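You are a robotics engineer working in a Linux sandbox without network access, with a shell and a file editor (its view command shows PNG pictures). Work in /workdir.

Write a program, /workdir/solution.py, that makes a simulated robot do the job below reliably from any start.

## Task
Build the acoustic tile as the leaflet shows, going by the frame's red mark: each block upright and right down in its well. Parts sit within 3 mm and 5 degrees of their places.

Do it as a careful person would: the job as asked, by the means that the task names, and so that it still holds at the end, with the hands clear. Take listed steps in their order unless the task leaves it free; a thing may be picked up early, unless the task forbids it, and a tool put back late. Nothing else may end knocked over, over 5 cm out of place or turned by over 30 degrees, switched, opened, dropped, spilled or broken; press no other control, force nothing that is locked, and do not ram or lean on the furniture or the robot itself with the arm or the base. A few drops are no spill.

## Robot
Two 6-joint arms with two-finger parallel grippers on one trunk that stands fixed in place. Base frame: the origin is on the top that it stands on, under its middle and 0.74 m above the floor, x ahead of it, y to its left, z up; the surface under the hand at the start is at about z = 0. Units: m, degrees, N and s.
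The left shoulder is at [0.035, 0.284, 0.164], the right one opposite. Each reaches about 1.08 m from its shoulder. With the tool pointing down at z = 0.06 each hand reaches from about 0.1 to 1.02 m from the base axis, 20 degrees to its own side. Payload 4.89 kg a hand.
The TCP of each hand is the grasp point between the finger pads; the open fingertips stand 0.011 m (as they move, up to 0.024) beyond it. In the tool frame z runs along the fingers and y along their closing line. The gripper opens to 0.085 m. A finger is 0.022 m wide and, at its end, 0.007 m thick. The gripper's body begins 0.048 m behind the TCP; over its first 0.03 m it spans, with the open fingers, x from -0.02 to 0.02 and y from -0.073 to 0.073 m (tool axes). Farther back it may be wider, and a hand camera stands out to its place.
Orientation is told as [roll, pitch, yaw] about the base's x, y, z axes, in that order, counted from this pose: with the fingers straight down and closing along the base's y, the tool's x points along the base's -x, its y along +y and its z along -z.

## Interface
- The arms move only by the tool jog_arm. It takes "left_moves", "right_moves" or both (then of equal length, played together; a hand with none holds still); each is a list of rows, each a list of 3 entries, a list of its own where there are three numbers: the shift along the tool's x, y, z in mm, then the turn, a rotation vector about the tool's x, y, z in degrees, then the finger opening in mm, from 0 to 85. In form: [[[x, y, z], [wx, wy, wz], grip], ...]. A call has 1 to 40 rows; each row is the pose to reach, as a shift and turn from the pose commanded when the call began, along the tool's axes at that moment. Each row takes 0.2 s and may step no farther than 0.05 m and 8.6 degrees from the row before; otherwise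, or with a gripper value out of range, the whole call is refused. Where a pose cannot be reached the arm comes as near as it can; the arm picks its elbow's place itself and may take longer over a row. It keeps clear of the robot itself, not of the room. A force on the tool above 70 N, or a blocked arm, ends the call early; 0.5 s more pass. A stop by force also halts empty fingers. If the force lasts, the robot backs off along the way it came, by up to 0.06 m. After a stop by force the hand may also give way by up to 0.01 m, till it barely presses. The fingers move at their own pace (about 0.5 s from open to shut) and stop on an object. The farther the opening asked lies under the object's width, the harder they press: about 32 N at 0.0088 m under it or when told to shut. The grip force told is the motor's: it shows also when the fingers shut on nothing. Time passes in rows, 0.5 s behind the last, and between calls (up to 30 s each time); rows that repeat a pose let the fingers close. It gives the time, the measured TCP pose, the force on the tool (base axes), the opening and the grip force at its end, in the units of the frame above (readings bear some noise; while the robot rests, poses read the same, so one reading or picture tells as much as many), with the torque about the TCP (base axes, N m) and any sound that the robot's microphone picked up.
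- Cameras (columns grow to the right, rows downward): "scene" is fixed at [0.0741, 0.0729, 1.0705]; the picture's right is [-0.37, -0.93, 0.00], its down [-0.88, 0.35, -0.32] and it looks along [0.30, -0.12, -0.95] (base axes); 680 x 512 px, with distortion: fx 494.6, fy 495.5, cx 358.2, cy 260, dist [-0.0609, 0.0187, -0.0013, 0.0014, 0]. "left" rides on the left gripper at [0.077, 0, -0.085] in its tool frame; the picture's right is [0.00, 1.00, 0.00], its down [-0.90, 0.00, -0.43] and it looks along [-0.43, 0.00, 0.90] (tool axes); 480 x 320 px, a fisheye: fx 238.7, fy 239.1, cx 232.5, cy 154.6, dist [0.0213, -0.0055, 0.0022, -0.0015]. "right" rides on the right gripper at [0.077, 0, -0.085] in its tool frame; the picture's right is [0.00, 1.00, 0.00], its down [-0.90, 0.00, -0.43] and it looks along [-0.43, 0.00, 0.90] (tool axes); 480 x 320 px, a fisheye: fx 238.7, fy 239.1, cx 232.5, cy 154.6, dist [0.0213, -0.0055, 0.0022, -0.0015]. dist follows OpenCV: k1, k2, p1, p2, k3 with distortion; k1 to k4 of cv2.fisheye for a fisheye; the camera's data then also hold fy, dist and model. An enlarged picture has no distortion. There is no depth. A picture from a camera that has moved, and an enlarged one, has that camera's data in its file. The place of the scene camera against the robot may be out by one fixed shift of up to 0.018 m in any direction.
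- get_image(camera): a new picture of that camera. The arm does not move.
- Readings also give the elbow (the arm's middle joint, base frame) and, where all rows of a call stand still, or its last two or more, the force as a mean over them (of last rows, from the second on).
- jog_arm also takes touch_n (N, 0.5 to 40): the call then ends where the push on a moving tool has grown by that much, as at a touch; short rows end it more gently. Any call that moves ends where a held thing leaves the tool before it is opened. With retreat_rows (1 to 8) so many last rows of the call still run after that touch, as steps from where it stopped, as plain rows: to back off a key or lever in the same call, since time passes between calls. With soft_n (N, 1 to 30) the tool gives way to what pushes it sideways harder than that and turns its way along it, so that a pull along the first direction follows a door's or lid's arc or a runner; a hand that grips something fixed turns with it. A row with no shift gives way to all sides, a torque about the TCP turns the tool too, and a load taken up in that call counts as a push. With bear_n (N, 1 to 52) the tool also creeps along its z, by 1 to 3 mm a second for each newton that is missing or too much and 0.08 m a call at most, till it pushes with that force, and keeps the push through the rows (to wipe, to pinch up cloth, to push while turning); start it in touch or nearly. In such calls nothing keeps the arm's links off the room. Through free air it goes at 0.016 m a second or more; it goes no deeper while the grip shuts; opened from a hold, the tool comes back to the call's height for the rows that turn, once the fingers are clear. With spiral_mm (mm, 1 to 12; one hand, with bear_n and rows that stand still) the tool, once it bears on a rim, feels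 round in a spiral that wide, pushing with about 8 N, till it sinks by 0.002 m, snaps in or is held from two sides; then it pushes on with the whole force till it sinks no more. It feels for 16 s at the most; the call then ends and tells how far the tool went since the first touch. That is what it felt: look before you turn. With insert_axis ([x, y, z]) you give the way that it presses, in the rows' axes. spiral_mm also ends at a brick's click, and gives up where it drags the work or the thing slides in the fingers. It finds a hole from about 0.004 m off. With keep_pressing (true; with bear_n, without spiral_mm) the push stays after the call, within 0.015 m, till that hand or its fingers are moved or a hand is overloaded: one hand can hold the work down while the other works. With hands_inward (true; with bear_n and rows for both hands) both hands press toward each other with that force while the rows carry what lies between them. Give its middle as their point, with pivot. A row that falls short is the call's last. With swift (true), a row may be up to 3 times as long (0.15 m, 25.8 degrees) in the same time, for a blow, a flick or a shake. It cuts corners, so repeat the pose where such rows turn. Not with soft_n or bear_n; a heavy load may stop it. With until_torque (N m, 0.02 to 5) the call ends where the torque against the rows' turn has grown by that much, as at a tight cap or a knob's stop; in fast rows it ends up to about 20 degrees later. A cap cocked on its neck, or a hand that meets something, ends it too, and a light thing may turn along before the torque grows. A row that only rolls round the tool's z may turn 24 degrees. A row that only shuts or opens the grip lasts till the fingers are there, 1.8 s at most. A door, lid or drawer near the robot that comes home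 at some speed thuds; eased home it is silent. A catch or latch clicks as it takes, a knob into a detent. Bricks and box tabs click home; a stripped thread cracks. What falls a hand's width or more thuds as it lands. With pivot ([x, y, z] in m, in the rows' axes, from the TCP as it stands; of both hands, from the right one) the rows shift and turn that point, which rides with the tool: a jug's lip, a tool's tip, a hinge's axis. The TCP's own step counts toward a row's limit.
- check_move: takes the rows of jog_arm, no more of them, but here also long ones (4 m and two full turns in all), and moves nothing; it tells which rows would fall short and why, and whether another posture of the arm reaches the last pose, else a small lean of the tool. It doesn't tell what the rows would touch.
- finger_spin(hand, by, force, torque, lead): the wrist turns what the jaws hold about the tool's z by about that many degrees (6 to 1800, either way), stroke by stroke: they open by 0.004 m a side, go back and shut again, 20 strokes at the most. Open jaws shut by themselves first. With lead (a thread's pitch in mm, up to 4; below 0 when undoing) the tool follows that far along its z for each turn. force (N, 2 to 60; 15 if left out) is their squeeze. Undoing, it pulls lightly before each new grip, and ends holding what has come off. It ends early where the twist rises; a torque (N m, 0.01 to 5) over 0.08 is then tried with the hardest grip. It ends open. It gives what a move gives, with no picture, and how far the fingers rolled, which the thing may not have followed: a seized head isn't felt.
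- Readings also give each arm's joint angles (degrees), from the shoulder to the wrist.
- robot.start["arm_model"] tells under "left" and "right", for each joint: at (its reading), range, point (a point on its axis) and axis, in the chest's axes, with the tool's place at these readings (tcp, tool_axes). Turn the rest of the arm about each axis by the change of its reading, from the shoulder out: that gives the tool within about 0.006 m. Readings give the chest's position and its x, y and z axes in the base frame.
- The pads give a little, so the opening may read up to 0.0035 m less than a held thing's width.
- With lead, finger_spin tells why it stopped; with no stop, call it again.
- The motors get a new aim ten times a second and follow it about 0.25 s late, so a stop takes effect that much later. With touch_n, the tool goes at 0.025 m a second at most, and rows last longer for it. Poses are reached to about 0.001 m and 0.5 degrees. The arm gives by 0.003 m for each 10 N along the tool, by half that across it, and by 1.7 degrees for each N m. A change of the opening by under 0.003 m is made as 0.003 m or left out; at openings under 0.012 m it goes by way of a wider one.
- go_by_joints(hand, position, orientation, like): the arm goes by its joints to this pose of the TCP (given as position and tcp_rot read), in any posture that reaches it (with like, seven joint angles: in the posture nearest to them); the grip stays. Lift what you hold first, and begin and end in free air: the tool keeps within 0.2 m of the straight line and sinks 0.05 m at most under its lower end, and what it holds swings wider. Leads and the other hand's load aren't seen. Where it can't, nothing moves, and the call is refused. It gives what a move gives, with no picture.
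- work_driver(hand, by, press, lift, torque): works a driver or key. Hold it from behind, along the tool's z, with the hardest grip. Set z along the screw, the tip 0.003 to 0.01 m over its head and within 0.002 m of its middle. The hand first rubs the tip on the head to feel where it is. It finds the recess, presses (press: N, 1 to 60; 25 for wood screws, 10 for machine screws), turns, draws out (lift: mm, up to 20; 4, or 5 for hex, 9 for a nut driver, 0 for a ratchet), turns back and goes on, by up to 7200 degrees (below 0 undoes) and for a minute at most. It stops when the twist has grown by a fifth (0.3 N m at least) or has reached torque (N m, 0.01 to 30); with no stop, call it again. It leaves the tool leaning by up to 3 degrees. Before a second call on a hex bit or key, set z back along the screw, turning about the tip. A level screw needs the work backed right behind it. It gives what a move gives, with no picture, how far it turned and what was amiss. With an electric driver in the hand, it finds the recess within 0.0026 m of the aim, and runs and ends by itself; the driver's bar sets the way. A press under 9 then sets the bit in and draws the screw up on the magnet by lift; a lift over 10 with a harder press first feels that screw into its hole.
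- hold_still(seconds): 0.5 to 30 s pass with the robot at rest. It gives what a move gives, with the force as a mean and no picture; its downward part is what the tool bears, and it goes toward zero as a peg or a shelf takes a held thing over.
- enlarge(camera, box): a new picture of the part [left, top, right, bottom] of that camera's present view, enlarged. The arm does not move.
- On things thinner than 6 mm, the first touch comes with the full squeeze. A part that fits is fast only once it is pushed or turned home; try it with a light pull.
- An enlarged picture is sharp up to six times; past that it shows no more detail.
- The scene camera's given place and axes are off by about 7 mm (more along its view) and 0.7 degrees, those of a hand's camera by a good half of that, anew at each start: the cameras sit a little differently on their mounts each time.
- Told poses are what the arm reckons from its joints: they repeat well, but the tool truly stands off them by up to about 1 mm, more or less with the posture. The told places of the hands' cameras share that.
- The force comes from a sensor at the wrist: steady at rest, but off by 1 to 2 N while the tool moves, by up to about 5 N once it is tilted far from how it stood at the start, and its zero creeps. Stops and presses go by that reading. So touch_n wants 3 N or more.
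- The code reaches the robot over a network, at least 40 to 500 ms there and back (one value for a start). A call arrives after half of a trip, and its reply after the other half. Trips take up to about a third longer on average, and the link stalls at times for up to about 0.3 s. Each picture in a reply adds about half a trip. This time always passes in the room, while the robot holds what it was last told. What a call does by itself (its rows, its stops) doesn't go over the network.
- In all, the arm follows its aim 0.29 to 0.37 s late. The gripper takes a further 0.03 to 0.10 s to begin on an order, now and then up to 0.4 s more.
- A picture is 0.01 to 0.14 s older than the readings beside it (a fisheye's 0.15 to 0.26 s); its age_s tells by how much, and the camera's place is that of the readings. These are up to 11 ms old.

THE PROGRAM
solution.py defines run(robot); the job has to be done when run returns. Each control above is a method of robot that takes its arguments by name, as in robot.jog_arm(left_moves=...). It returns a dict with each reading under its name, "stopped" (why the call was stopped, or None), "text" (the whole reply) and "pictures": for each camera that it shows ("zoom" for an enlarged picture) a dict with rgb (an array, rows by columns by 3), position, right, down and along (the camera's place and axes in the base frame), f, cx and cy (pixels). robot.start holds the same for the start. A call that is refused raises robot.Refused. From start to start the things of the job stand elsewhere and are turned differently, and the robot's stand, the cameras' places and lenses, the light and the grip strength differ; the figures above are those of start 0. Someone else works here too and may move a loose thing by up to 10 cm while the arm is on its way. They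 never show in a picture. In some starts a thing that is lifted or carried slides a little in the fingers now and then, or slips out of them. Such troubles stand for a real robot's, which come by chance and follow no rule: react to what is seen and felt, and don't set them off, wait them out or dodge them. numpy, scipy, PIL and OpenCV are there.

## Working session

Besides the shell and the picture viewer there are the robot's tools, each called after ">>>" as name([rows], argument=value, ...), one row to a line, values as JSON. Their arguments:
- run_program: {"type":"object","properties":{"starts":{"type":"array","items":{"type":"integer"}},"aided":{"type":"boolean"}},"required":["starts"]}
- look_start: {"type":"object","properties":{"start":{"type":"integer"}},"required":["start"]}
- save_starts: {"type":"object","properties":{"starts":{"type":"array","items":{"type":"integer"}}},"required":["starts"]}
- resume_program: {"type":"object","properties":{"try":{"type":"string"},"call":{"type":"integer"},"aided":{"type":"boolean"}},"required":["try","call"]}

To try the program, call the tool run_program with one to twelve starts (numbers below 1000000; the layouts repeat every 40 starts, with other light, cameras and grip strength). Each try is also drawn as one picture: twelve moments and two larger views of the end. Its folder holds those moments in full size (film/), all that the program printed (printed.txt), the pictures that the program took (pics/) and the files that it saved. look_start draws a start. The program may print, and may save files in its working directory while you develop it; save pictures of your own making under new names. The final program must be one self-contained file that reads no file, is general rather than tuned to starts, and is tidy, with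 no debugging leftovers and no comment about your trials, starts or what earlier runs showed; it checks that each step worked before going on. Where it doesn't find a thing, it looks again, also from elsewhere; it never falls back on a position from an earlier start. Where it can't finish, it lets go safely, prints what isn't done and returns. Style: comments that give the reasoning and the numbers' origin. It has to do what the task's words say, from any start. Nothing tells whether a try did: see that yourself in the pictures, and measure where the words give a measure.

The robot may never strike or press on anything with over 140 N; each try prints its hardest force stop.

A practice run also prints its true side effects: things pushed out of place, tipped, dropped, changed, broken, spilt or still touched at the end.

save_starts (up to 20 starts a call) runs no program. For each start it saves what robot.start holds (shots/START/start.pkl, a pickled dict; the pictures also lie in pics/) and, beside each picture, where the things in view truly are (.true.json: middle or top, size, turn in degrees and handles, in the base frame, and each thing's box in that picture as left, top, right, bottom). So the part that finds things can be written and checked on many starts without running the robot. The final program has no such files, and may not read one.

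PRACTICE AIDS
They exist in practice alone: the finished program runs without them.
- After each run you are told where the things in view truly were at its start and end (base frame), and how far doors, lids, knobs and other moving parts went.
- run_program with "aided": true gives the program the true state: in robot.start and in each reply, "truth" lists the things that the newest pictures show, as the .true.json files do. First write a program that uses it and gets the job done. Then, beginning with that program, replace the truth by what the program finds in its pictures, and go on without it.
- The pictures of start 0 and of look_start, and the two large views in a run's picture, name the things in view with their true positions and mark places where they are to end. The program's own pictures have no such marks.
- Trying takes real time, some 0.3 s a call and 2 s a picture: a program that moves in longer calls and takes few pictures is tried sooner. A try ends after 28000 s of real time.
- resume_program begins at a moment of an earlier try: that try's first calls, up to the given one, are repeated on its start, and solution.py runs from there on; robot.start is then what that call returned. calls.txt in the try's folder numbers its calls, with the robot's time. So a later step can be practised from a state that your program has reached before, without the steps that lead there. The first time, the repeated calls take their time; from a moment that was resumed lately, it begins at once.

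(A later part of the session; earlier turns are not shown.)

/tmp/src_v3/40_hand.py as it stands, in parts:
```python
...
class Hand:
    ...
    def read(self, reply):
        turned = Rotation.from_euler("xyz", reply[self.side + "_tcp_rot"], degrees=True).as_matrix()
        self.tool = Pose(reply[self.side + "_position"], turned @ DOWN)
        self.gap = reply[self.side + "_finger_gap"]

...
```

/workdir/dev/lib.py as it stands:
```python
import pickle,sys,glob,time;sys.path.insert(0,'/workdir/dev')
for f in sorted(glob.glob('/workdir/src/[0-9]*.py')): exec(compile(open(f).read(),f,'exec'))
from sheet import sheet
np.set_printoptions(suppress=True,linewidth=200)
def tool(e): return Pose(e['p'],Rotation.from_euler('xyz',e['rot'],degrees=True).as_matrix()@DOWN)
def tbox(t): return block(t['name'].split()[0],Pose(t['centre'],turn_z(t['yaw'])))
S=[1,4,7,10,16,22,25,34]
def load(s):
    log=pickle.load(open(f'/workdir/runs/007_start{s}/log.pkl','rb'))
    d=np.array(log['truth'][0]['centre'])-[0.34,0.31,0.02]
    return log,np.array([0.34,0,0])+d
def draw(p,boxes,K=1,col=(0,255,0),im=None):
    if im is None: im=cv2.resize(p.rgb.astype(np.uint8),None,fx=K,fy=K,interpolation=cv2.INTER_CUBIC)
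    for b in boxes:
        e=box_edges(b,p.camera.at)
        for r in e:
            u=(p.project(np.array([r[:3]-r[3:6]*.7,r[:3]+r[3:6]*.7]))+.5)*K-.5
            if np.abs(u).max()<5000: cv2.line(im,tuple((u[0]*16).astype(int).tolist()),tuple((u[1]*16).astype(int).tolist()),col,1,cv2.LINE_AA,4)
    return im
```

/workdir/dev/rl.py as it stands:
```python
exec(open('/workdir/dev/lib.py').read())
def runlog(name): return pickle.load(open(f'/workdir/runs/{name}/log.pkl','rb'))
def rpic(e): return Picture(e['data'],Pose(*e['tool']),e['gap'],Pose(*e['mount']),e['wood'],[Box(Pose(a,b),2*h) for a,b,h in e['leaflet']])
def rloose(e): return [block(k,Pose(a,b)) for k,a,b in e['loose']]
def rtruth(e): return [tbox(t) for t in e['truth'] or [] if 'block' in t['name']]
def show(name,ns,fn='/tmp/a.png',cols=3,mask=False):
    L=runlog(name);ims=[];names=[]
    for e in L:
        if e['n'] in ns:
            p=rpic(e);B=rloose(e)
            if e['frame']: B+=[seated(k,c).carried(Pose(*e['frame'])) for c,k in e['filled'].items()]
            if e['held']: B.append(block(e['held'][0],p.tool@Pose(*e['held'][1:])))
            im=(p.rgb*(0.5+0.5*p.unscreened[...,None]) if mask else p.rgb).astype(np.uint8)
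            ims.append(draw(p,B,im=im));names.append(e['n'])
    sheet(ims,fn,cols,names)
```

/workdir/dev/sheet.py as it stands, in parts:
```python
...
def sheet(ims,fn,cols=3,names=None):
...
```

```bash
cd /workdir && for s in 4 17 18 19 20 21 24 26 27; do echo "== $s"; python3 dev/odd.py 014_start$s | grep -v -e "SEARCH \[" -e "SLIPPED" -e "discover . [0-9.]*s \[\] \[\]" -e "^==" | sed 's/ERR.*truetilt/tt/' | cut -c1-135; done
```

```text
== 4
[ 116.1 #59]   PICK FAILED 0.0492
[ 118.4 #62]   discover 1 0.4s ['cream@[265.4, 275.8, 17.8] tilt0.0 yaw2 tt 0'] []
[ 209.3 #108] SOUND heard thud
[ 211.1 #109] FORCED SLIP at [339.4, -280.1, 160.6] cream
[ 214.1 #113]   discover 1 0.6s ['cream@[339.2, -281.0, 18.0] tilt0.0 yaw8 tt 0'] []
[ 298.8 #162] FORCED SLIP at [339.5, -441.0, 162.0] orange
[ 301.8 #166]   discover 1 0.3s ['orange@[341.5, -445.1, 27.9] tilt0.0 yaw6 tt 0'] []
[ 492.9 #271] FORCED SLIP at [340.2, 179.8, 186.1] blue
[ 496.6 #275]   discover 1 0.6s ['blue@[339.0, 180.7, 38.6] tilt0.0 yaw0 tt 0'] []
[ 677.0 #381] SOUND heard thud
[ 678.7 #382] FORCED SLIP at [392.7, -274.2, 215.8] brown
[ 682.5 #386]   discover 1 0.3s ['brown@[397.5, -303.0, 47.7] tilt0.0 yaw-1 tt 0'] []
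== 17
[ 213.5 #106] SOUND heard thud
[ 215.4 #107] FORCED SLIP at [378.8, -108.9, 160.5] cream
[ 218.9 #111]   discover 1 0.4s ['cream@[367.0, -146.0, 16.9] tilt0.0 yaw6 tt 0'] []
[ 242.0 #122]   held moved [-1.7, 1.0, 3.0] turn 0.4 merit 0.95 in tool [-1.1, 1.0, 28.1] tt 0
[ 277.4 #140] FORCED SLIP at [262.3, -229.6, 149.1] orange
[ 280.9 #144]   discover 1 0.5s ['orange@[262.0, -229.7, 27.9] tilt0.0 yaw-3 tt 0'] []
[ 449.1 #230] FORCED SLIP at [362.4, 66.5, 155.7] blue
[ 453.0 #234]   discover 1 0.1s [] [(2, 3)]
[ 609.9 #315] SOUND heard thud
[ 611.7 #316] FORCED SLIP at [370.6, -77.5, 215.0] brown
[ 621.3 #324] check: right hand would fall short: row 13 (row 13: joint 6 at its end (1 is at the shoulder); short by 0.002 m and 57.0 
[ 635.3 #331] check: right hand would fall short: row 13 (row 13: joint 6 at its end (1 is at the shoulder); short by 0.002 m and 61.0 
[ 669.7 #344]   discover 1 0.7s ['brown@[491.2, -211.4, 22.9] tilt90.0 yaw73 tt 86'] []
[ 772.2 #387]   PICK FAILED 0.056
[ 784.9 #393]   discover 2 0.8s ['brown@[492.3, -212.4, 21.8] tilt90.0 yaw71 tt 86'] []
[ 795.5 #396]   GONE ['brown@[492.3, -212.4, 21.8] tilt90.0 yaw71']
[ 795.5 #396]   PICK FAILED 0.056
[ 801.8 #399]   discover 1 0.4s ['brown@[492.8, -211.8, 22.8] tilt90.0 yaw69 tt 86'] []
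[ 812.0 #402]   GONE ['brown@[492.8, -211.8, 22.8] tilt90.0 yaw69']
[ 812.0 #402]   PICK FAILED 0.056
[ 817.9 #405]   discover 1 0.4s ['brown@[492.9, -211.9, 22.9] tilt90.0 yaw69 tt 86'] []
[ 850.8 #416]   held moved [4.9, -0.4, -6.0] turn 1.4 merit 0.85 in tool [26.8, -0.4, 31.8] tt 2
[ 864.1 #424]   let go; None filled 15 loose 1
== 18
[ 189.9 #100] FORCED SLIP at [341.1, -179.2, 145.7] cream
[ 193.0 #104]   discover 1 0.4s ['cream@[342.1, -178.6, 17.9] tilt0.0 yaw5 tt 0'] []
[ 315.1 #173] FORCED SLIP at [275.4, 72.9, 165.1] orange
[ 323.6 #180]   discover 2 3.1s ['orange@[273.6, 62.5, 44.9] tilt53.9 yaw1 tt 56'] []
[ 323.6 #181] check: left hand would fall short: row 9, 10, 11, 12, 13, 14 (row 9: joint 6 at its end (1 is at the shoulder); short by 
[ 339.3 #183] check: right hand would fall short: row 16, 17, 18, 19, 20 (row 16: the arm would meet the other arm; short by 0.013 m an
[ 370.8 #200]   let go; None filled 6 loose 10
[ 492.0 #266] SOUND heard thud
[ 493.7 #267] FORCED SLIP at [275.7, 29.0, 167.3] blue
[ 496.7 #271]   discover 1 0.0s [] [(0, 1)]
[ 611.8 #337]   held moved [0.3, -0.5, 2.8] turn 0.2 merit 1.00 in tool [0.1, -0.5, 42.3] tt 0
[ 679.1 #375] SOUND heard thud
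[ 680.8 #376] FORCED SLIP at [399.0, -210.9, 215.3] brown
[ 684.3 #380]   discover 1 0.3s ['brown@[405.9, -257.3, 47.5] tilt0.0 yaw-2 tt 0'] []
== 19
[ 126.2 #61]   PICK FAILED 0.0559
[ 129.5 #64]   discover 1 0.4s ['cream@[230.2, 275.4, 17.5] tilt0.0 yaw1 tt 0'] []
[ 153.3 #74] SOUND heard thud
[ 155.2 #75] FORCED SLIP at [316.3, -27.7, 149.0] cream
[ 165.8 #82]   discover 2 3.0s ['cream@[310.3, -22.7, 43.5] tilt34.0 yaw15 tt 145'] []
[ 285.1 #137] check: right hand would fall short: row 9 (row 9: the arm would meet the robot's body; short by 0.017 m and 0.0 degrees; 
[ 313.3 #149]   held moved [0.1, -0.2, -0.5] turn 0.1 merit 0.91 in tool [0.2, -0.2, 19.1] tt 0
[ 369.2 #178] check: right hand would fall short: row 9 (row 9: the arm would meet the robot's body; short by 0.02 m and 0.0 degrees; a
[ 429.4 #208] SOUND heard thud
[ 431.3 #209] FORCED SLIP at [281.9, -200.9, 180.2] orange
[ 435.2 #213]   discover 1 0.4s ['orange@[275.3, -281.7, 27.6] tilt0.0 yaw-4 tt 90'] []
[ 451.9 #220]   PICK FAILED 0.0564
[ 457.1 #223]   discover 1 0.5s ['orange@[276.6, -286.1, 22.2] tilt90.0 yaw90 tt 90'] []
[ 484.2 #232] check: right hand would fall short: row 14, 15, 16, 17, 18, 19, 20 (row 14: the arm would meet the other arm; short by 0.
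[ 484.2 #233] check: right hand would fall short: row 13, 14, 15, 16, 17, 18 (row 13: the arm would meet the other arm; short by 0.024 
[ 513.5 #243]   let go; None filled 7 loose 9
[ 570.4 #273]   held moved [0.4, 0.4, 0.2] turn 0.2 merit 1.00 in tool [-0.5, 0.4, 30.4] tt 0
[ 673.2 #326] SOUND heard thud
[ 675.1 #327] FORCED SLIP at [300.0, 62.2, 197.4] blue
[ 678.7 #331]   discover 1 0.3s ['blue@[310.4, 93.4, 36.4] tilt0.0 yaw-2 tt 0'] []
[ 731.8 #361]   held moved [-0.2, -0.2, -0.1] turn 0.2 merit 1.00 in tool [0.3, -0.2, 39.6] tt 0
[ 841.9 #418] SOUND heard thud
[ 843.8 #419] FORCED SLIP at [337.7, -237.6, 216.3] brown
[ 847.8 #423]   discover 1 0.4s ['brown@[343.6, -270.5, 48.4] tilt0.0 yaw-4 tt 0'] []
== 20
[  88.9 #51] FORCED SLIP at [268.5, -440.9, 83.8] cream
[  92.7 #55]   discover 1 0.9s ['cream@[396.3, -589.8, 17.7] tilt0.0 yaw55 tt 0'] []
[ 206.0 #113] check: right hand would fall short: row 10, 11, 12, 13, 14, 15, 16, 17 (row 10: joint 6 at its end (1 is at the shoulder)
[ 254.7 #142] SOUND heard thud
[ 256.3 #143] FORCED SLIP at [264.0, -280.4, 164.7] orange
[ 259.2 #147]   discover 1 0.5s ['orange@[265.1, -280.9, 28.2] tilt0.0 yaw-2 tt 0'] []
[ 439.7 #253]   held moved [0.1, 0.8, 6.0] turn 0.3 merit 1.00 in tool [1.2, 0.8, 47.1] tt 0
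[ 502.2 #289] SOUND heard thud
[ 503.8 #290] FORCED SLIP at [345.6, -176.6, 195.9] blue
[ 506.8 #294]   discover 1 0.7s ['blue@[341.0, -263.9, 23.0] tilt90.0 yaw92 tt 95'] []
[ 506.8 #295] check: right hand would fall short: row 22, 23 (row 22: the arm would meet the robot's body; short by 0.005 m and 0.0 deg
[ 506.8 #296] check: right hand would fall short: row 22, 23 (row 22: the arm would meet the robot's body; short by 0.005 m and 0.0 deg
[ 533.5 #305] check: right hand would fall short: row 11, 12 (row 11: the arm would meet the robot's body; short by 0.015 m and 0.0 deg
[ 539.1 #309] check: right hand would fall short: row 11, 12, 13, 14 (row 11: the arm would meet the robot's body; short by 0.006 m and
[ 539.1 #310] check: right hand would fall short: row 9, 10, 11, 12, 13 (row 9: the arm would meet the other arm; short by 0.028 m and 
[ 539.1 #311] check: right hand would fall short: row 14, 15, 16 (row 14: the arm would meet the other arm; short by 0.045 m and 0.0 de
[ 555.0 #319] SHORT [0.3, -0.2, 14.1] clock: 555.0
[ 556.5 #320] SHORT [0.0, 0.1, 13.2] clock: 556.5
[ 556.5 #320]   lowered [0.3, -0.1, 11.2] 0.5 [0.4, -0.5, -3.6] 0.04
[ 557.5 #322] check: right hand would fall short: row 9, 10, 11, 12, 13, 14 (row 9: the arm would meet the other arm; short by 0.019 m 
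[ 557.5 #323] check: right hand would fall short: row 12 (row 12: the arm would meet the other arm; short by 0.006 m and 0.0 degrees; n
[ 565.2 #327] check: right hand would fall short: row 14, 15, 16 (row 14: the arm would meet the other arm; short by 0.056 m and 0.0 de
[ 565.2 #328] check: right hand would fall short: row 17, 18, 19, 20, 21, 22, 23, 24 (row 17: the arm would meet the other arm; short b
[ 565.2 #329] check: right hand would fall short: row 16 (row 16: the arm would meet the other arm; short by 0.016 m and 0.0 degrees; n
[ 565.2 #330] check: right hand would fall short: row 23, 24 (row 23: the arm would meet the robot's body; short by 0.012 m and 0.0 deg
[ 575.4 #334] check: right hand would fall short: row 14, 15, 16, 17, 18, 19 (row 14: the arm would meet the other arm; short by 0.012 
[ 575.4 #335] check: right hand would fall short: row 18, 19 (row 18: the arm would meet the other arm; short by 0.011 m and 0.0 degree
[ 575.4 #336] check: right hand would fall short: row 10, 11, 12, 13, 14, 15, 16, 17, 18 (row 10: the arm would meet the other arm; sho
[ 575.4 #337] check: right hand would fall short: row 17, 18 (row 17: the arm would meet the robot's body; short by 0.014 m and 0.0 deg
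[ 593.2 #346]   let go; None filled 11 loose 6
[ 668.2 #391] STOP stopped in row 4 (right hand): the held thing left the tool; the commanded pose is now the measured one [0.4172, -0.
[ 669.7 #392] FORCED SLIP at [363.4, -72.5, 214.8] brown
[ 673.0 #396]   discover 1 0.2s ['brown@[418.8, -437.4, 49.0] tilt0.0 yaw-1 tt 0'] []
== 21
[  55.1 #34] survey 15 missing ['orange'] cr bl or br br or bl cr or br cr bl bl cr br or clutter 1
[  65.8 #41] check: right hand would fall short: row 13 (row 13: joint 6 at its end (1 is at the shoulder); short by 0.002 m and 53.0 d
[ 124.1 #65]   discover 1 0.6s ['orange@[263.6, 228.7, 28.1] tilt0.0 yaw-3 tt 0'] []
[ 177.5 #95] FORCED SLIP at [366.1, 21.3, 124.0] cream
[ 185.9 #102]   discover 2 3.4s ['cream@[361.6, 18.3, 37.8] tilt23.8 yaw178 tt 26'] []
[ 362.3 #207] FORCED SLIP at [262.9, 229.2, 119.6] orange
[ 364.9 #211]   discover 1 0.4s ['orange@[263.9, 228.7, 27.8] tilt0.0 yaw85 tt 0'] []
[ 472.5 #280] FORCED SLIP at [373.3, 184.0, 197.2] blue
[ 475.2 #284]   discover 1 0.4s ['blue@[332.9, 178.2, 37.8] tilt0.0 yaw48 tt 95'] []
[ 480.1 #287]   GONE ['blue@[332.9, 178.2, 37.8] tilt0.0 yaw48']
[ 480.1 #287]   PICK FAILED 0.056
[ 483.7 #290]   discover 1 1.0s ['blue@[334.7, 195.6, 23.1] tilt90.0 yaw137 tt 95'] []
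[ 554.1 #330]   GONE ['blue@[334.7, 195.6, 23.1] tilt90.0 yaw137']
[ 554.1 #330]   PICK FAILED 0.0493
[ 558.6 #333]   discover 1 0.7s ['blue@[334.9, 194.2, 22.1] tilt90.0 yaw137 tt 95'] []
[ 565.9 #336]   GONE ['blue@[334.9, 194.2, 22.1] tilt90.0 yaw137']
[ 565.9 #336]   PICK FAILED 0.0493
[ 570.2 #339]   discover 1 0.9s ['blue@[334.9, 194.2, 22.2] tilt90.0 yaw136 tt 95'] []
[ 595.1 #350]   held moved [1.9, -0.3, -3.3] turn 0.5 merit 1.00 in tool [22.8, -0.3, 39.5] tt 178
[ 605.9 #358]   let go; None filled 11 loose 5
[ 652.7 #388] FORCED SLIP at [408.9, 73.9, 205.9] brown
[ 681.5 #406] check: left hand would fall short: row 13 (row 13: joint 6 at its end (1 is at the shoulder); short by 0.002 m and 61.0 d
[ 692.0 #412]   discover 2 1.8s ['brown@[351.0, 156.2, 137.3] tilt14.4 yaw14 tt 86'] []
[ 712.2 #423]   held moved [0.3, 0.0, 0.7] turn 0.1 merit 0.96 in tool [0.1, 0.0, 40.6] tt 0
[ 730.4 #434]   GONE ['brown@[351.0, 156.2, 137.3] tilt14.4 yaw14']
[ 730.4 #434]   PICK FAILED 0.056
[ 734.8 #437]   discover 1 0.2s ['brown@[388.4, 189.3, 47.5] tilt0.0 yaw6 tt 86'] []
[ 738.3 #440]   GONE ['brown@[388.4, 189.3, 47.5] tilt0.0 yaw6']
[ 738.3 #440]   PICK FAILED 0.056
[ 740.6 #443]   discover 1 0.4s ['brown@[389.6, 217.1, 23.6] tilt90.0 yaw100 tt 86'] []
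[ 831.8 #490]   held moved [-0.1, 0.5, 0.1] turn 0.5 merit 1.00 in tool [26.2, 0.5, 34.7] tt 4
== 24
[ 138.5 #82] FORCED SLIP at [267.5, 390.3, 115.6] cream
[ 141.6 #86]   discover 1 0.5s ['cream@[263.2, 390.1, 18.0] tilt0.0 yaw0 tt 0'] []
[ 141.6 #87] check: left hand would fall short: row 9, 10, 11, 12, 13 (row 9: joint 6 at its end (1 is at the shoulder); short by 0.001
[ 197.2 #117]   held moved [1.2, -0.6, 3.0] turn 1.1 merit 1.00 in tool [0.4, -0.6, 27.4] tt 0
[ 240.1 #145]   GONE ['orange@[341.2, -391.0, 28.3] tilt0.0 yaw93']
[ 240.1 #145]   PICK FAILED 0.0561
[ 242.6 #148]   discover 1 0.3s ['orange@[365.6, -407.3, 28.1] tilt0.0 yaw3 tt 0'] []
[ 262.9 #160]   held moved [0.1, -0.1, 15.3] turn 2.8 merit 0.91 in tool [0.1, -0.1, 34.7] tt 3
[ 291.3 #179] FORCED SLIP at [339.9, 389.2, 165.9] orange
[ 293.9 #183]   discover 1 0.5s ['orange@[341.9, 389.5, 28.1] tilt0.0 yaw2 tt 0'] []
[ 293.9 #184] check: left hand would fall short: row 9, 10, 11, 12 (row 9: joint 6 at its end (1 is at the shoulder); short by 0.002 m 
[ 376.3 #230] SOUND heard thud
[ 377.8 #231] FORCED SLIP at [382.6, -154.5, 185.7] blue
[ 380.4 #235]   discover 1 0.6s ['blue@[370.0, -249.5, 23.5] tilt90.0 yaw87 tt 90'] []
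[ 481.8 #296] check: right hand would fall short: row 16 (row 16: the arm would meet the robot's body; short by 0.013 m and 0.0 degrees
[ 500.9 #305] check: right hand would fall short: row 21 (row 21: the arm would meet the robot's body; short by 0.004 m and 0.0 degrees
[ 517.9 #316]   let go; None filled 11 loose 5
[ 601.5 #366] SOUND heard thud
[ 603.0 #367] FORCED SLIP at [403.9, 357.0, 205.2] brown
[ 606.1 #371]   discover 1 1.0s ['brown@[410.7, 334.4, 23.6] tilt90.0 yaw81 tt 90'] []
== 26
[ 182.0 #100] FORCED SLIP at [341.5, -279.9, 91.6] cream
[ 185.3 #104]   discover 1 0.4s ['cream@[341.1, -280.3, 17.9] tilt0.0 yaw6 tt 0'] []
[ 326.8 #184] FORCED SLIP at [406.8, 16.4, 115.5] orange
[ 330.3 #188]   discover 1 0.1s [] [(3, 3)]
[ 441.3 #254] SOUND heard thud
[ 443.0 #255] FORCED SLIP at [274.1, -72.6, 187.7] blue
[ 445.9 #259]   discover 1 0.0s [] [(0, 1)]
[ 557.1 #321] SOUND heard thud
[ 558.8 #322] FORCED SLIP at [273.4, 17.0, 195.2] brown
[ 561.7 #326]   discover 1 0.1s [] [(0, 3)]
== 27
[ 126.1 #62] SOUND heard thud
[ 127.9 #63] FORCED SLIP at [316.4, 118.5, 107.8] cream
[ 137.8 #70]   discover 2 3.0s ['cream@[318.1, 119.0, 35.5] tilt16.6 yaw-90 tt 18'] []
[ 268.4 #136] SOUND heard thud
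[ 270.2 #137] FORCED SLIP at [352.2, -30.7, 165.3] orange
[ 274.1 #141]   discover 1 0.4s ['orange@[338.5, -97.4, 27.3] tilt0.0 yaw15 tt 90'] []
[ 278.9 #144]   GONE ['orange@[338.5, -97.4, 27.3] tilt0.0 yaw15']
[ 278.9 #144]   PICK FAILED 0.0564
[ 282.6 #147]   discover 1 0.6s ['orange@[336.8, -93.9, 22.3] tilt90.0 yaw103 tt 90'] []
[ 375.4 #193]   held moved [-1.1, 0.3, 26.2] turn 0.2 merit 1.00 in tool [-1.5, 0.3, 45.4] tt 0
[ 388.7 #202] check: left hand would fall short: row 6, 7, 8, 9, 10, 11, 16, 17, 18 (row 6: the arm would meet the other arm; short by 
[ 388.7 #203] check: left hand would fall short: row 5, 6, 7, 8, 9, 10, 11, 12, 16, 17, 18 (row 5: the arm would meet the other arm; sh
[ 388.7 #204] check: left hand would fall short: row 7, 8, 9, 10 (row 7: the arm would meet the other arm; short by 0.03 m and 11.0 deg
[ 388.7 #205] check: left hand would fall short: row 17, 18, 19 (row 17: the arm would meet the other arm; short by 0.011 m and 14.0 de
[ 438.5 #223]   let go; None filled 7 loose 9
[ 524.4 #270]   held moved [-0.2, 1.5, 5.6] turn 0.5 merit 1.00 in tool [-0.1, 1.5, 46.8] tt 0
[ 560.8 #288]   held moved [0.1, 0.3, 2.8] turn 0.1 merit 0.96 in tool [0.0, 0.3, 32.1] tt 0
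[ 596.4 #307] FORCED SLIP at [318.6, 73.1, 187.4] blue
[ 599.7 #311]   discover 1 0.0s [] [(1, 2)]
[ 617.8 #321] SOUND heard thud
[ 619.6 #322] FORCED SLIP at [411.2, 159.8, 205.5] brown
[ 623.4 #326]   discover 1 0.9s ['brown@[341.4, 189.1, 21.9] tilt90.0 yaw7 tt 90'] []
[ 644.6 #337]   held moved [-0.4, 0.3, 24.6] turn 0.3 merit 1.00 in tool [-0.5, 0.3, 64.3] tt 0
[ 729.5 #382] check: right hand would fall short: row 16, 17, 18, 19, 20, 21 (row 16: the arm would meet the other arm; short by 0.008 
[ 729.5 #383] check: right hand would fall short: row 11, 12, 13, 14, 15, 16, 17, 21, 22, 23, 24 (row 11: joint 3 at its end (1 is at t
```

```bash
cd /workdir && cat dev/t15.py | head -60; cat dev/reach.py | head -40; cat > /tmp/s.py <<'E'
exec(open('/workdir/dev/rl.py').read())
ims=[];names=[]
for name,ns in (('014_start7',(291,298,304)),('014_start23',(290,296)),('014_start34',(86,89,92,204))):
    L=runlog(name)
    for n in ns:
        i=int(np.argmin([abs(e['n']-n) for e in L]));e=L[i]; p=rpic(e); nx=L[min(i+1,len(L)-1)]
        ims.append(draw(p,rloose(nx))); names.append(f"{name[4:]} {e['n']}")
sheet(ims,'/tmp/a.png',3,names)
E
python3 /tmp/s.py
```

```text
exec(open('/workdir/dev/lib.py').read())
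import json
PAT=dict(zip(CELLS,[{'cr':'cream','bl':'blue','or':'orange','br':'brown'}[k] for k in 'cr bl or br br or bl cr or br cr bl bl cr br or'.split()]))
class Fake:
    def __init__(s,st): s.start=st
for s in [int(a) for a in sys.argv[1:]] or range(40):
    st=pickle.load(open(f'shots/{s}/start.pkl','rb'))
    T={}
    for cam in ('scene','left','right'):
        j=json.load(open(f'shots/{s}/pics/000_{cam}.true.json'))
        for t in [v for v in j.values() if isinstance(v,list)][0]:
            if 'block' in t['name']: T[tuple(t['centre'])]=t
    B=Builder(Fake(st));B.pattern=PAT;B.loose=[tbox(t) for t in T.values()]
    ys=[b.pose.at for b in B.loose if b.kind=='cream']
    if len(B.loose)<16: print(s,'only',len(B.loose));continue
    c=np.mean(ys,0)-[(.34+.263)/2-.34,0.02,0.02];B.frame=Pose(c)
    B.in_reach=lambda g:True;B.spare_places=[b.pose.at*(1,1,0)+TRAY*UP for b in B.loose]
    B.hands[0].parked=True
    out=[];t=time.time()
    while B.due():
        g=B.grip_for([b for b in B.loose if b.kind==B.due()])
        if not g: out.append('NONE');break
        B.loose.remove(g.box);cost,pose,cell=next(B.drops(g.hand,g.held,g.width,g.pose))
        room=clearance(carry(hand_boxes(g.opening),g.pose),B.obstacles(),-0.12*g.pose.axes[:,2])
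        depth=fingertip(.04)-(g.held.pose.at[2]-g.box.half[2])
        out.append(f'{g.hand.side[0]}{g.box.kind[:2]} y{g.hand.attitude(g.pose)[1]:.0f}>{g.hand.attitude(pose)[1]:.0f} t{g.pose.tilt:.0f} d{depth*1000:.0f} o{g.opening*1000:.0f} r{min(room,.099)*1000:.0f}')
        if cell is None: out.append('SPARE');break
        B.filled[cell]=g.box.kind
        for h in B.hands: h.parked=h is not g.hand
    print(s,c.round(3),round(time.time()-t,1),' | '.join(out))


import re
def run(robot):
    B=Builder(robot)
    for h in B.hands: h.move(h.tool.shifted(max(0.34 - h.tool.at[2], 0) * UP))
    for h in B.hands: B.park(h)
    h=B.hands[int(robot.start['left_position'][1]>0.3)]
    for z in (0.045,0.13):
      for y in (0.34,0.39,0.44,0.49):
        for lean in ((0,0),(0,15),(0,30),(15,0),(-15,0)):
            out=[]
            for yaw in (0,90,180,-90):
                R=turn((lean[0]*h.sign,lean[1],0))@turn_z(yaw*h.sign)@DOWN
                first=Pose((0.36,h.sign*y,z),R)
                pre=h.line(h.tool,first)[::-5][::-1]
                xs=np.arange(0.32,0.165,-0.005)[:40-len(pre)]
                path=pre+[Pose((x,h.sign*y,z),R) for x in xs]
                t=robot.check_move(**h.rows(path))['text']
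                m=re.search(r'\(row (\d+): ([^;]*)',t)
                if not m: out.append('ok');continue
                k=int(m[1])-1-len(pre)
                out.append((f'{xs[k]:.3f}' if k>=0 else 'pre')+('b' if 'body' in m[2] else ' '+m[2][:12]))
            print(h.side,z,y,lean,out,flush=True)
```

View /tmp/a.png

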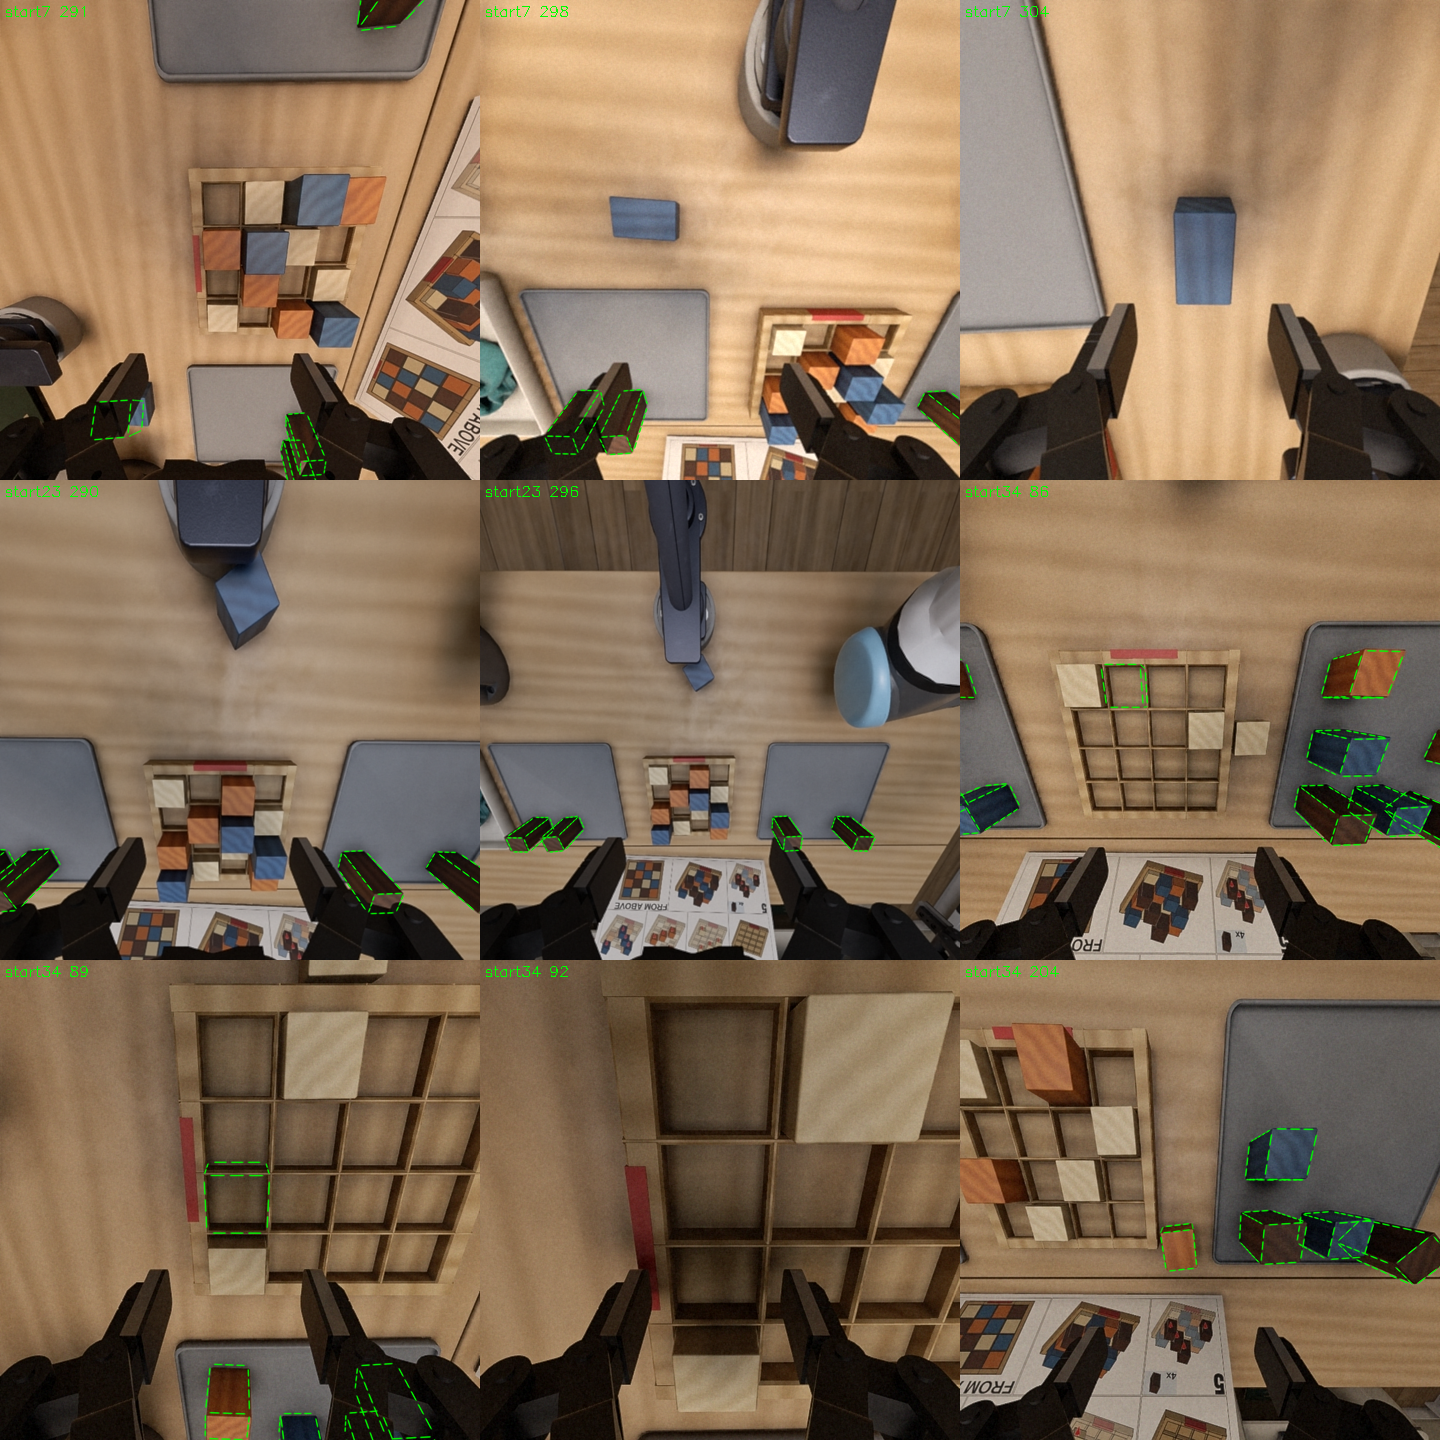

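```bash
cd /workdir && sed -n '/FORCED SLIP at \[268.5/,/filled 4/p' runs/014_start20/dbg.txt | cut -c1-170 | head -50;  cat > /tmp/s.py <<'E'
exec(open('/workdir/dev/rl.py').read())
ims=[];names=[]
for name,ns in (('014_start20',(55,)),('014_start21',(21,)),('014_start17',(344,386,396)),('014_start21',(330,))):
    L=runlog(name)
    for n in ns:
        i=int(np.argmin([abs(e['n']-n) for e in L]));e=L[i]; p=rpic(e); nx=L[min(i+1,len(L)-1)]
        ims.append(draw(p,rloose(nx) if n in (55,21,344) else rloose(e))); names.append(f"{name[4:]} {e['n']}")
sheet(ims,'/tmp/a.png',3,names)
E
python3 /tmp/s.py
```

```text
[  88.9 #51] FORCED SLIP at [268.5, -440.9, 83.8] cream
[  90.0 #52]   SLIPPED [269.0, -440.8, 145.5]
[  90.0 #52] SEARCH ['cream'] [ 0.269  -0.4408  0.1455]
[  92.7 #55]   discover 1 0.9s ['cream@[396.3, -589.8, 17.7] tilt0.0 yaw55 ERR[133.3, -149.8, -2.3] truetilt 0', 'cream@[263.9, -441.1, 17.7] tilt0.0 yaw-4 ERR[0.9, -1.1,
[  92.7 #55] SEARCHED, missing []
[  92.7 #56] plan  5.0s right cream@[341.0, -280.7, 17.7] tilt0.0 yaw6 cost 5.0 tilt 10 yaw 6 open 49 held [-0.0, 0.0, 26.4]
[ 113.1 #63]   picked 0.04
[ 117.0 #66]   held moved [0.1, -0.3, -0.5] turn 0.1 merit 0.95 in tool [0.2, -0.3, 24.0] ERR[1.7, 0.2, -1.4] truetilt 0
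[ 117.0 #66]   frame [340.9, -50.3, -0.2] 0.1 share 0.98 seen 43
[ 125.3 #71]   lowered [0.0, -0.1, -1.0] 0.3 [0.7, 0.4, 1.1] 0.04
[ 128.7 #74]   let go; (0, 0) filled 1 loose 16  
[ 136.2 #76] plan  2.9s left cream@[340.0, 259.7, 17.8] tilt0.0 yaw6 cost 5.1 tilt 0 yaw 6 open 49 held [0.0, 0.0, 24.6]
[ 150.6 #83]   picked 0.04
[ 154.9 #86]   held moved [0.2, 0.7, 0.0] turn 0.2 merit 0.95 in tool [1.0, 0.7, 25.1] ERR[0.3, 0.4, -1.2] truetilt 0
[ 154.9 #86]   frame [340.2, -49.2, 0.2] 0.2 share 1.00 seen 56
[ 161.1 #89]   lowered [-0.0, -0.2, -1.0] 0.1 [0.1, 0.2, -0.1] 0.04
[ 164.3 #92]   let go; (1, 3) filled 2 loose 15  
[ 164.3 #93] plan  1.8s left cream@[262.5, 340.9, 18.3] tilt0.0 yaw0 cost 4.3 tilt 10 yaw 0 open 56 held [-0.0, 0.0, 26.4]
[ 180.8 #100]   picked 0.04
[ 185.9 #103]   held moved [0.1, 1.1, -0.1] turn 0.1 merit 0.84 in tool [-0.3, 1.1, 26.5] ERR[0.5, 0.9, -0.8] truetilt 0
[ 185.9 #103]   frame [340.0, -49.2, -0.2] 0.2 share 0.97 seen 95
[ 195.5 #108]   lowered [-0.0, 0.3, -0.9] 0.1 [-0.3, 0.4, 0.7] 0.04
[ 198.8 #111]   let go; (2, 2) filled 3 loose 14  
[ 206.0 #113] check: right hand would fall short: row 10, 11, 12, 13, 14, 15, 16, 17 (row 10: joint 6 at its end (1 is at the shoulder); short by 0.005 m and 39.0 degrees
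[ 206.0 #114] plan  2.1s right cream@[263.9, -441.1, 17.7] tilt0.0 yaw-4 cost 7.9 tilt 10 yaw -4 open 56 held [0.0, -0.0, 26.4]
[ 220.5 #121]   picked 0.04
[ 225.5 #124]   held moved [0.1, -0.0, 1.4] turn 0.4 merit 1.00 in tool [0.6, -0.0, 27.4] ERR[1.5, 0.1, -0.9] truetilt 2
[ 225.5 #124]   frame [340.9, -50.4, 0.1] 0.2 share 0.98 seen 96
[ 234.5 #129]   lowered [-0.0, 0.0, -0.5] 0.3 [0.4, 0.5, 2.4] 0.04
[ 237.8 #132]   let go; (3, 1) filled 4 loose 13  
```

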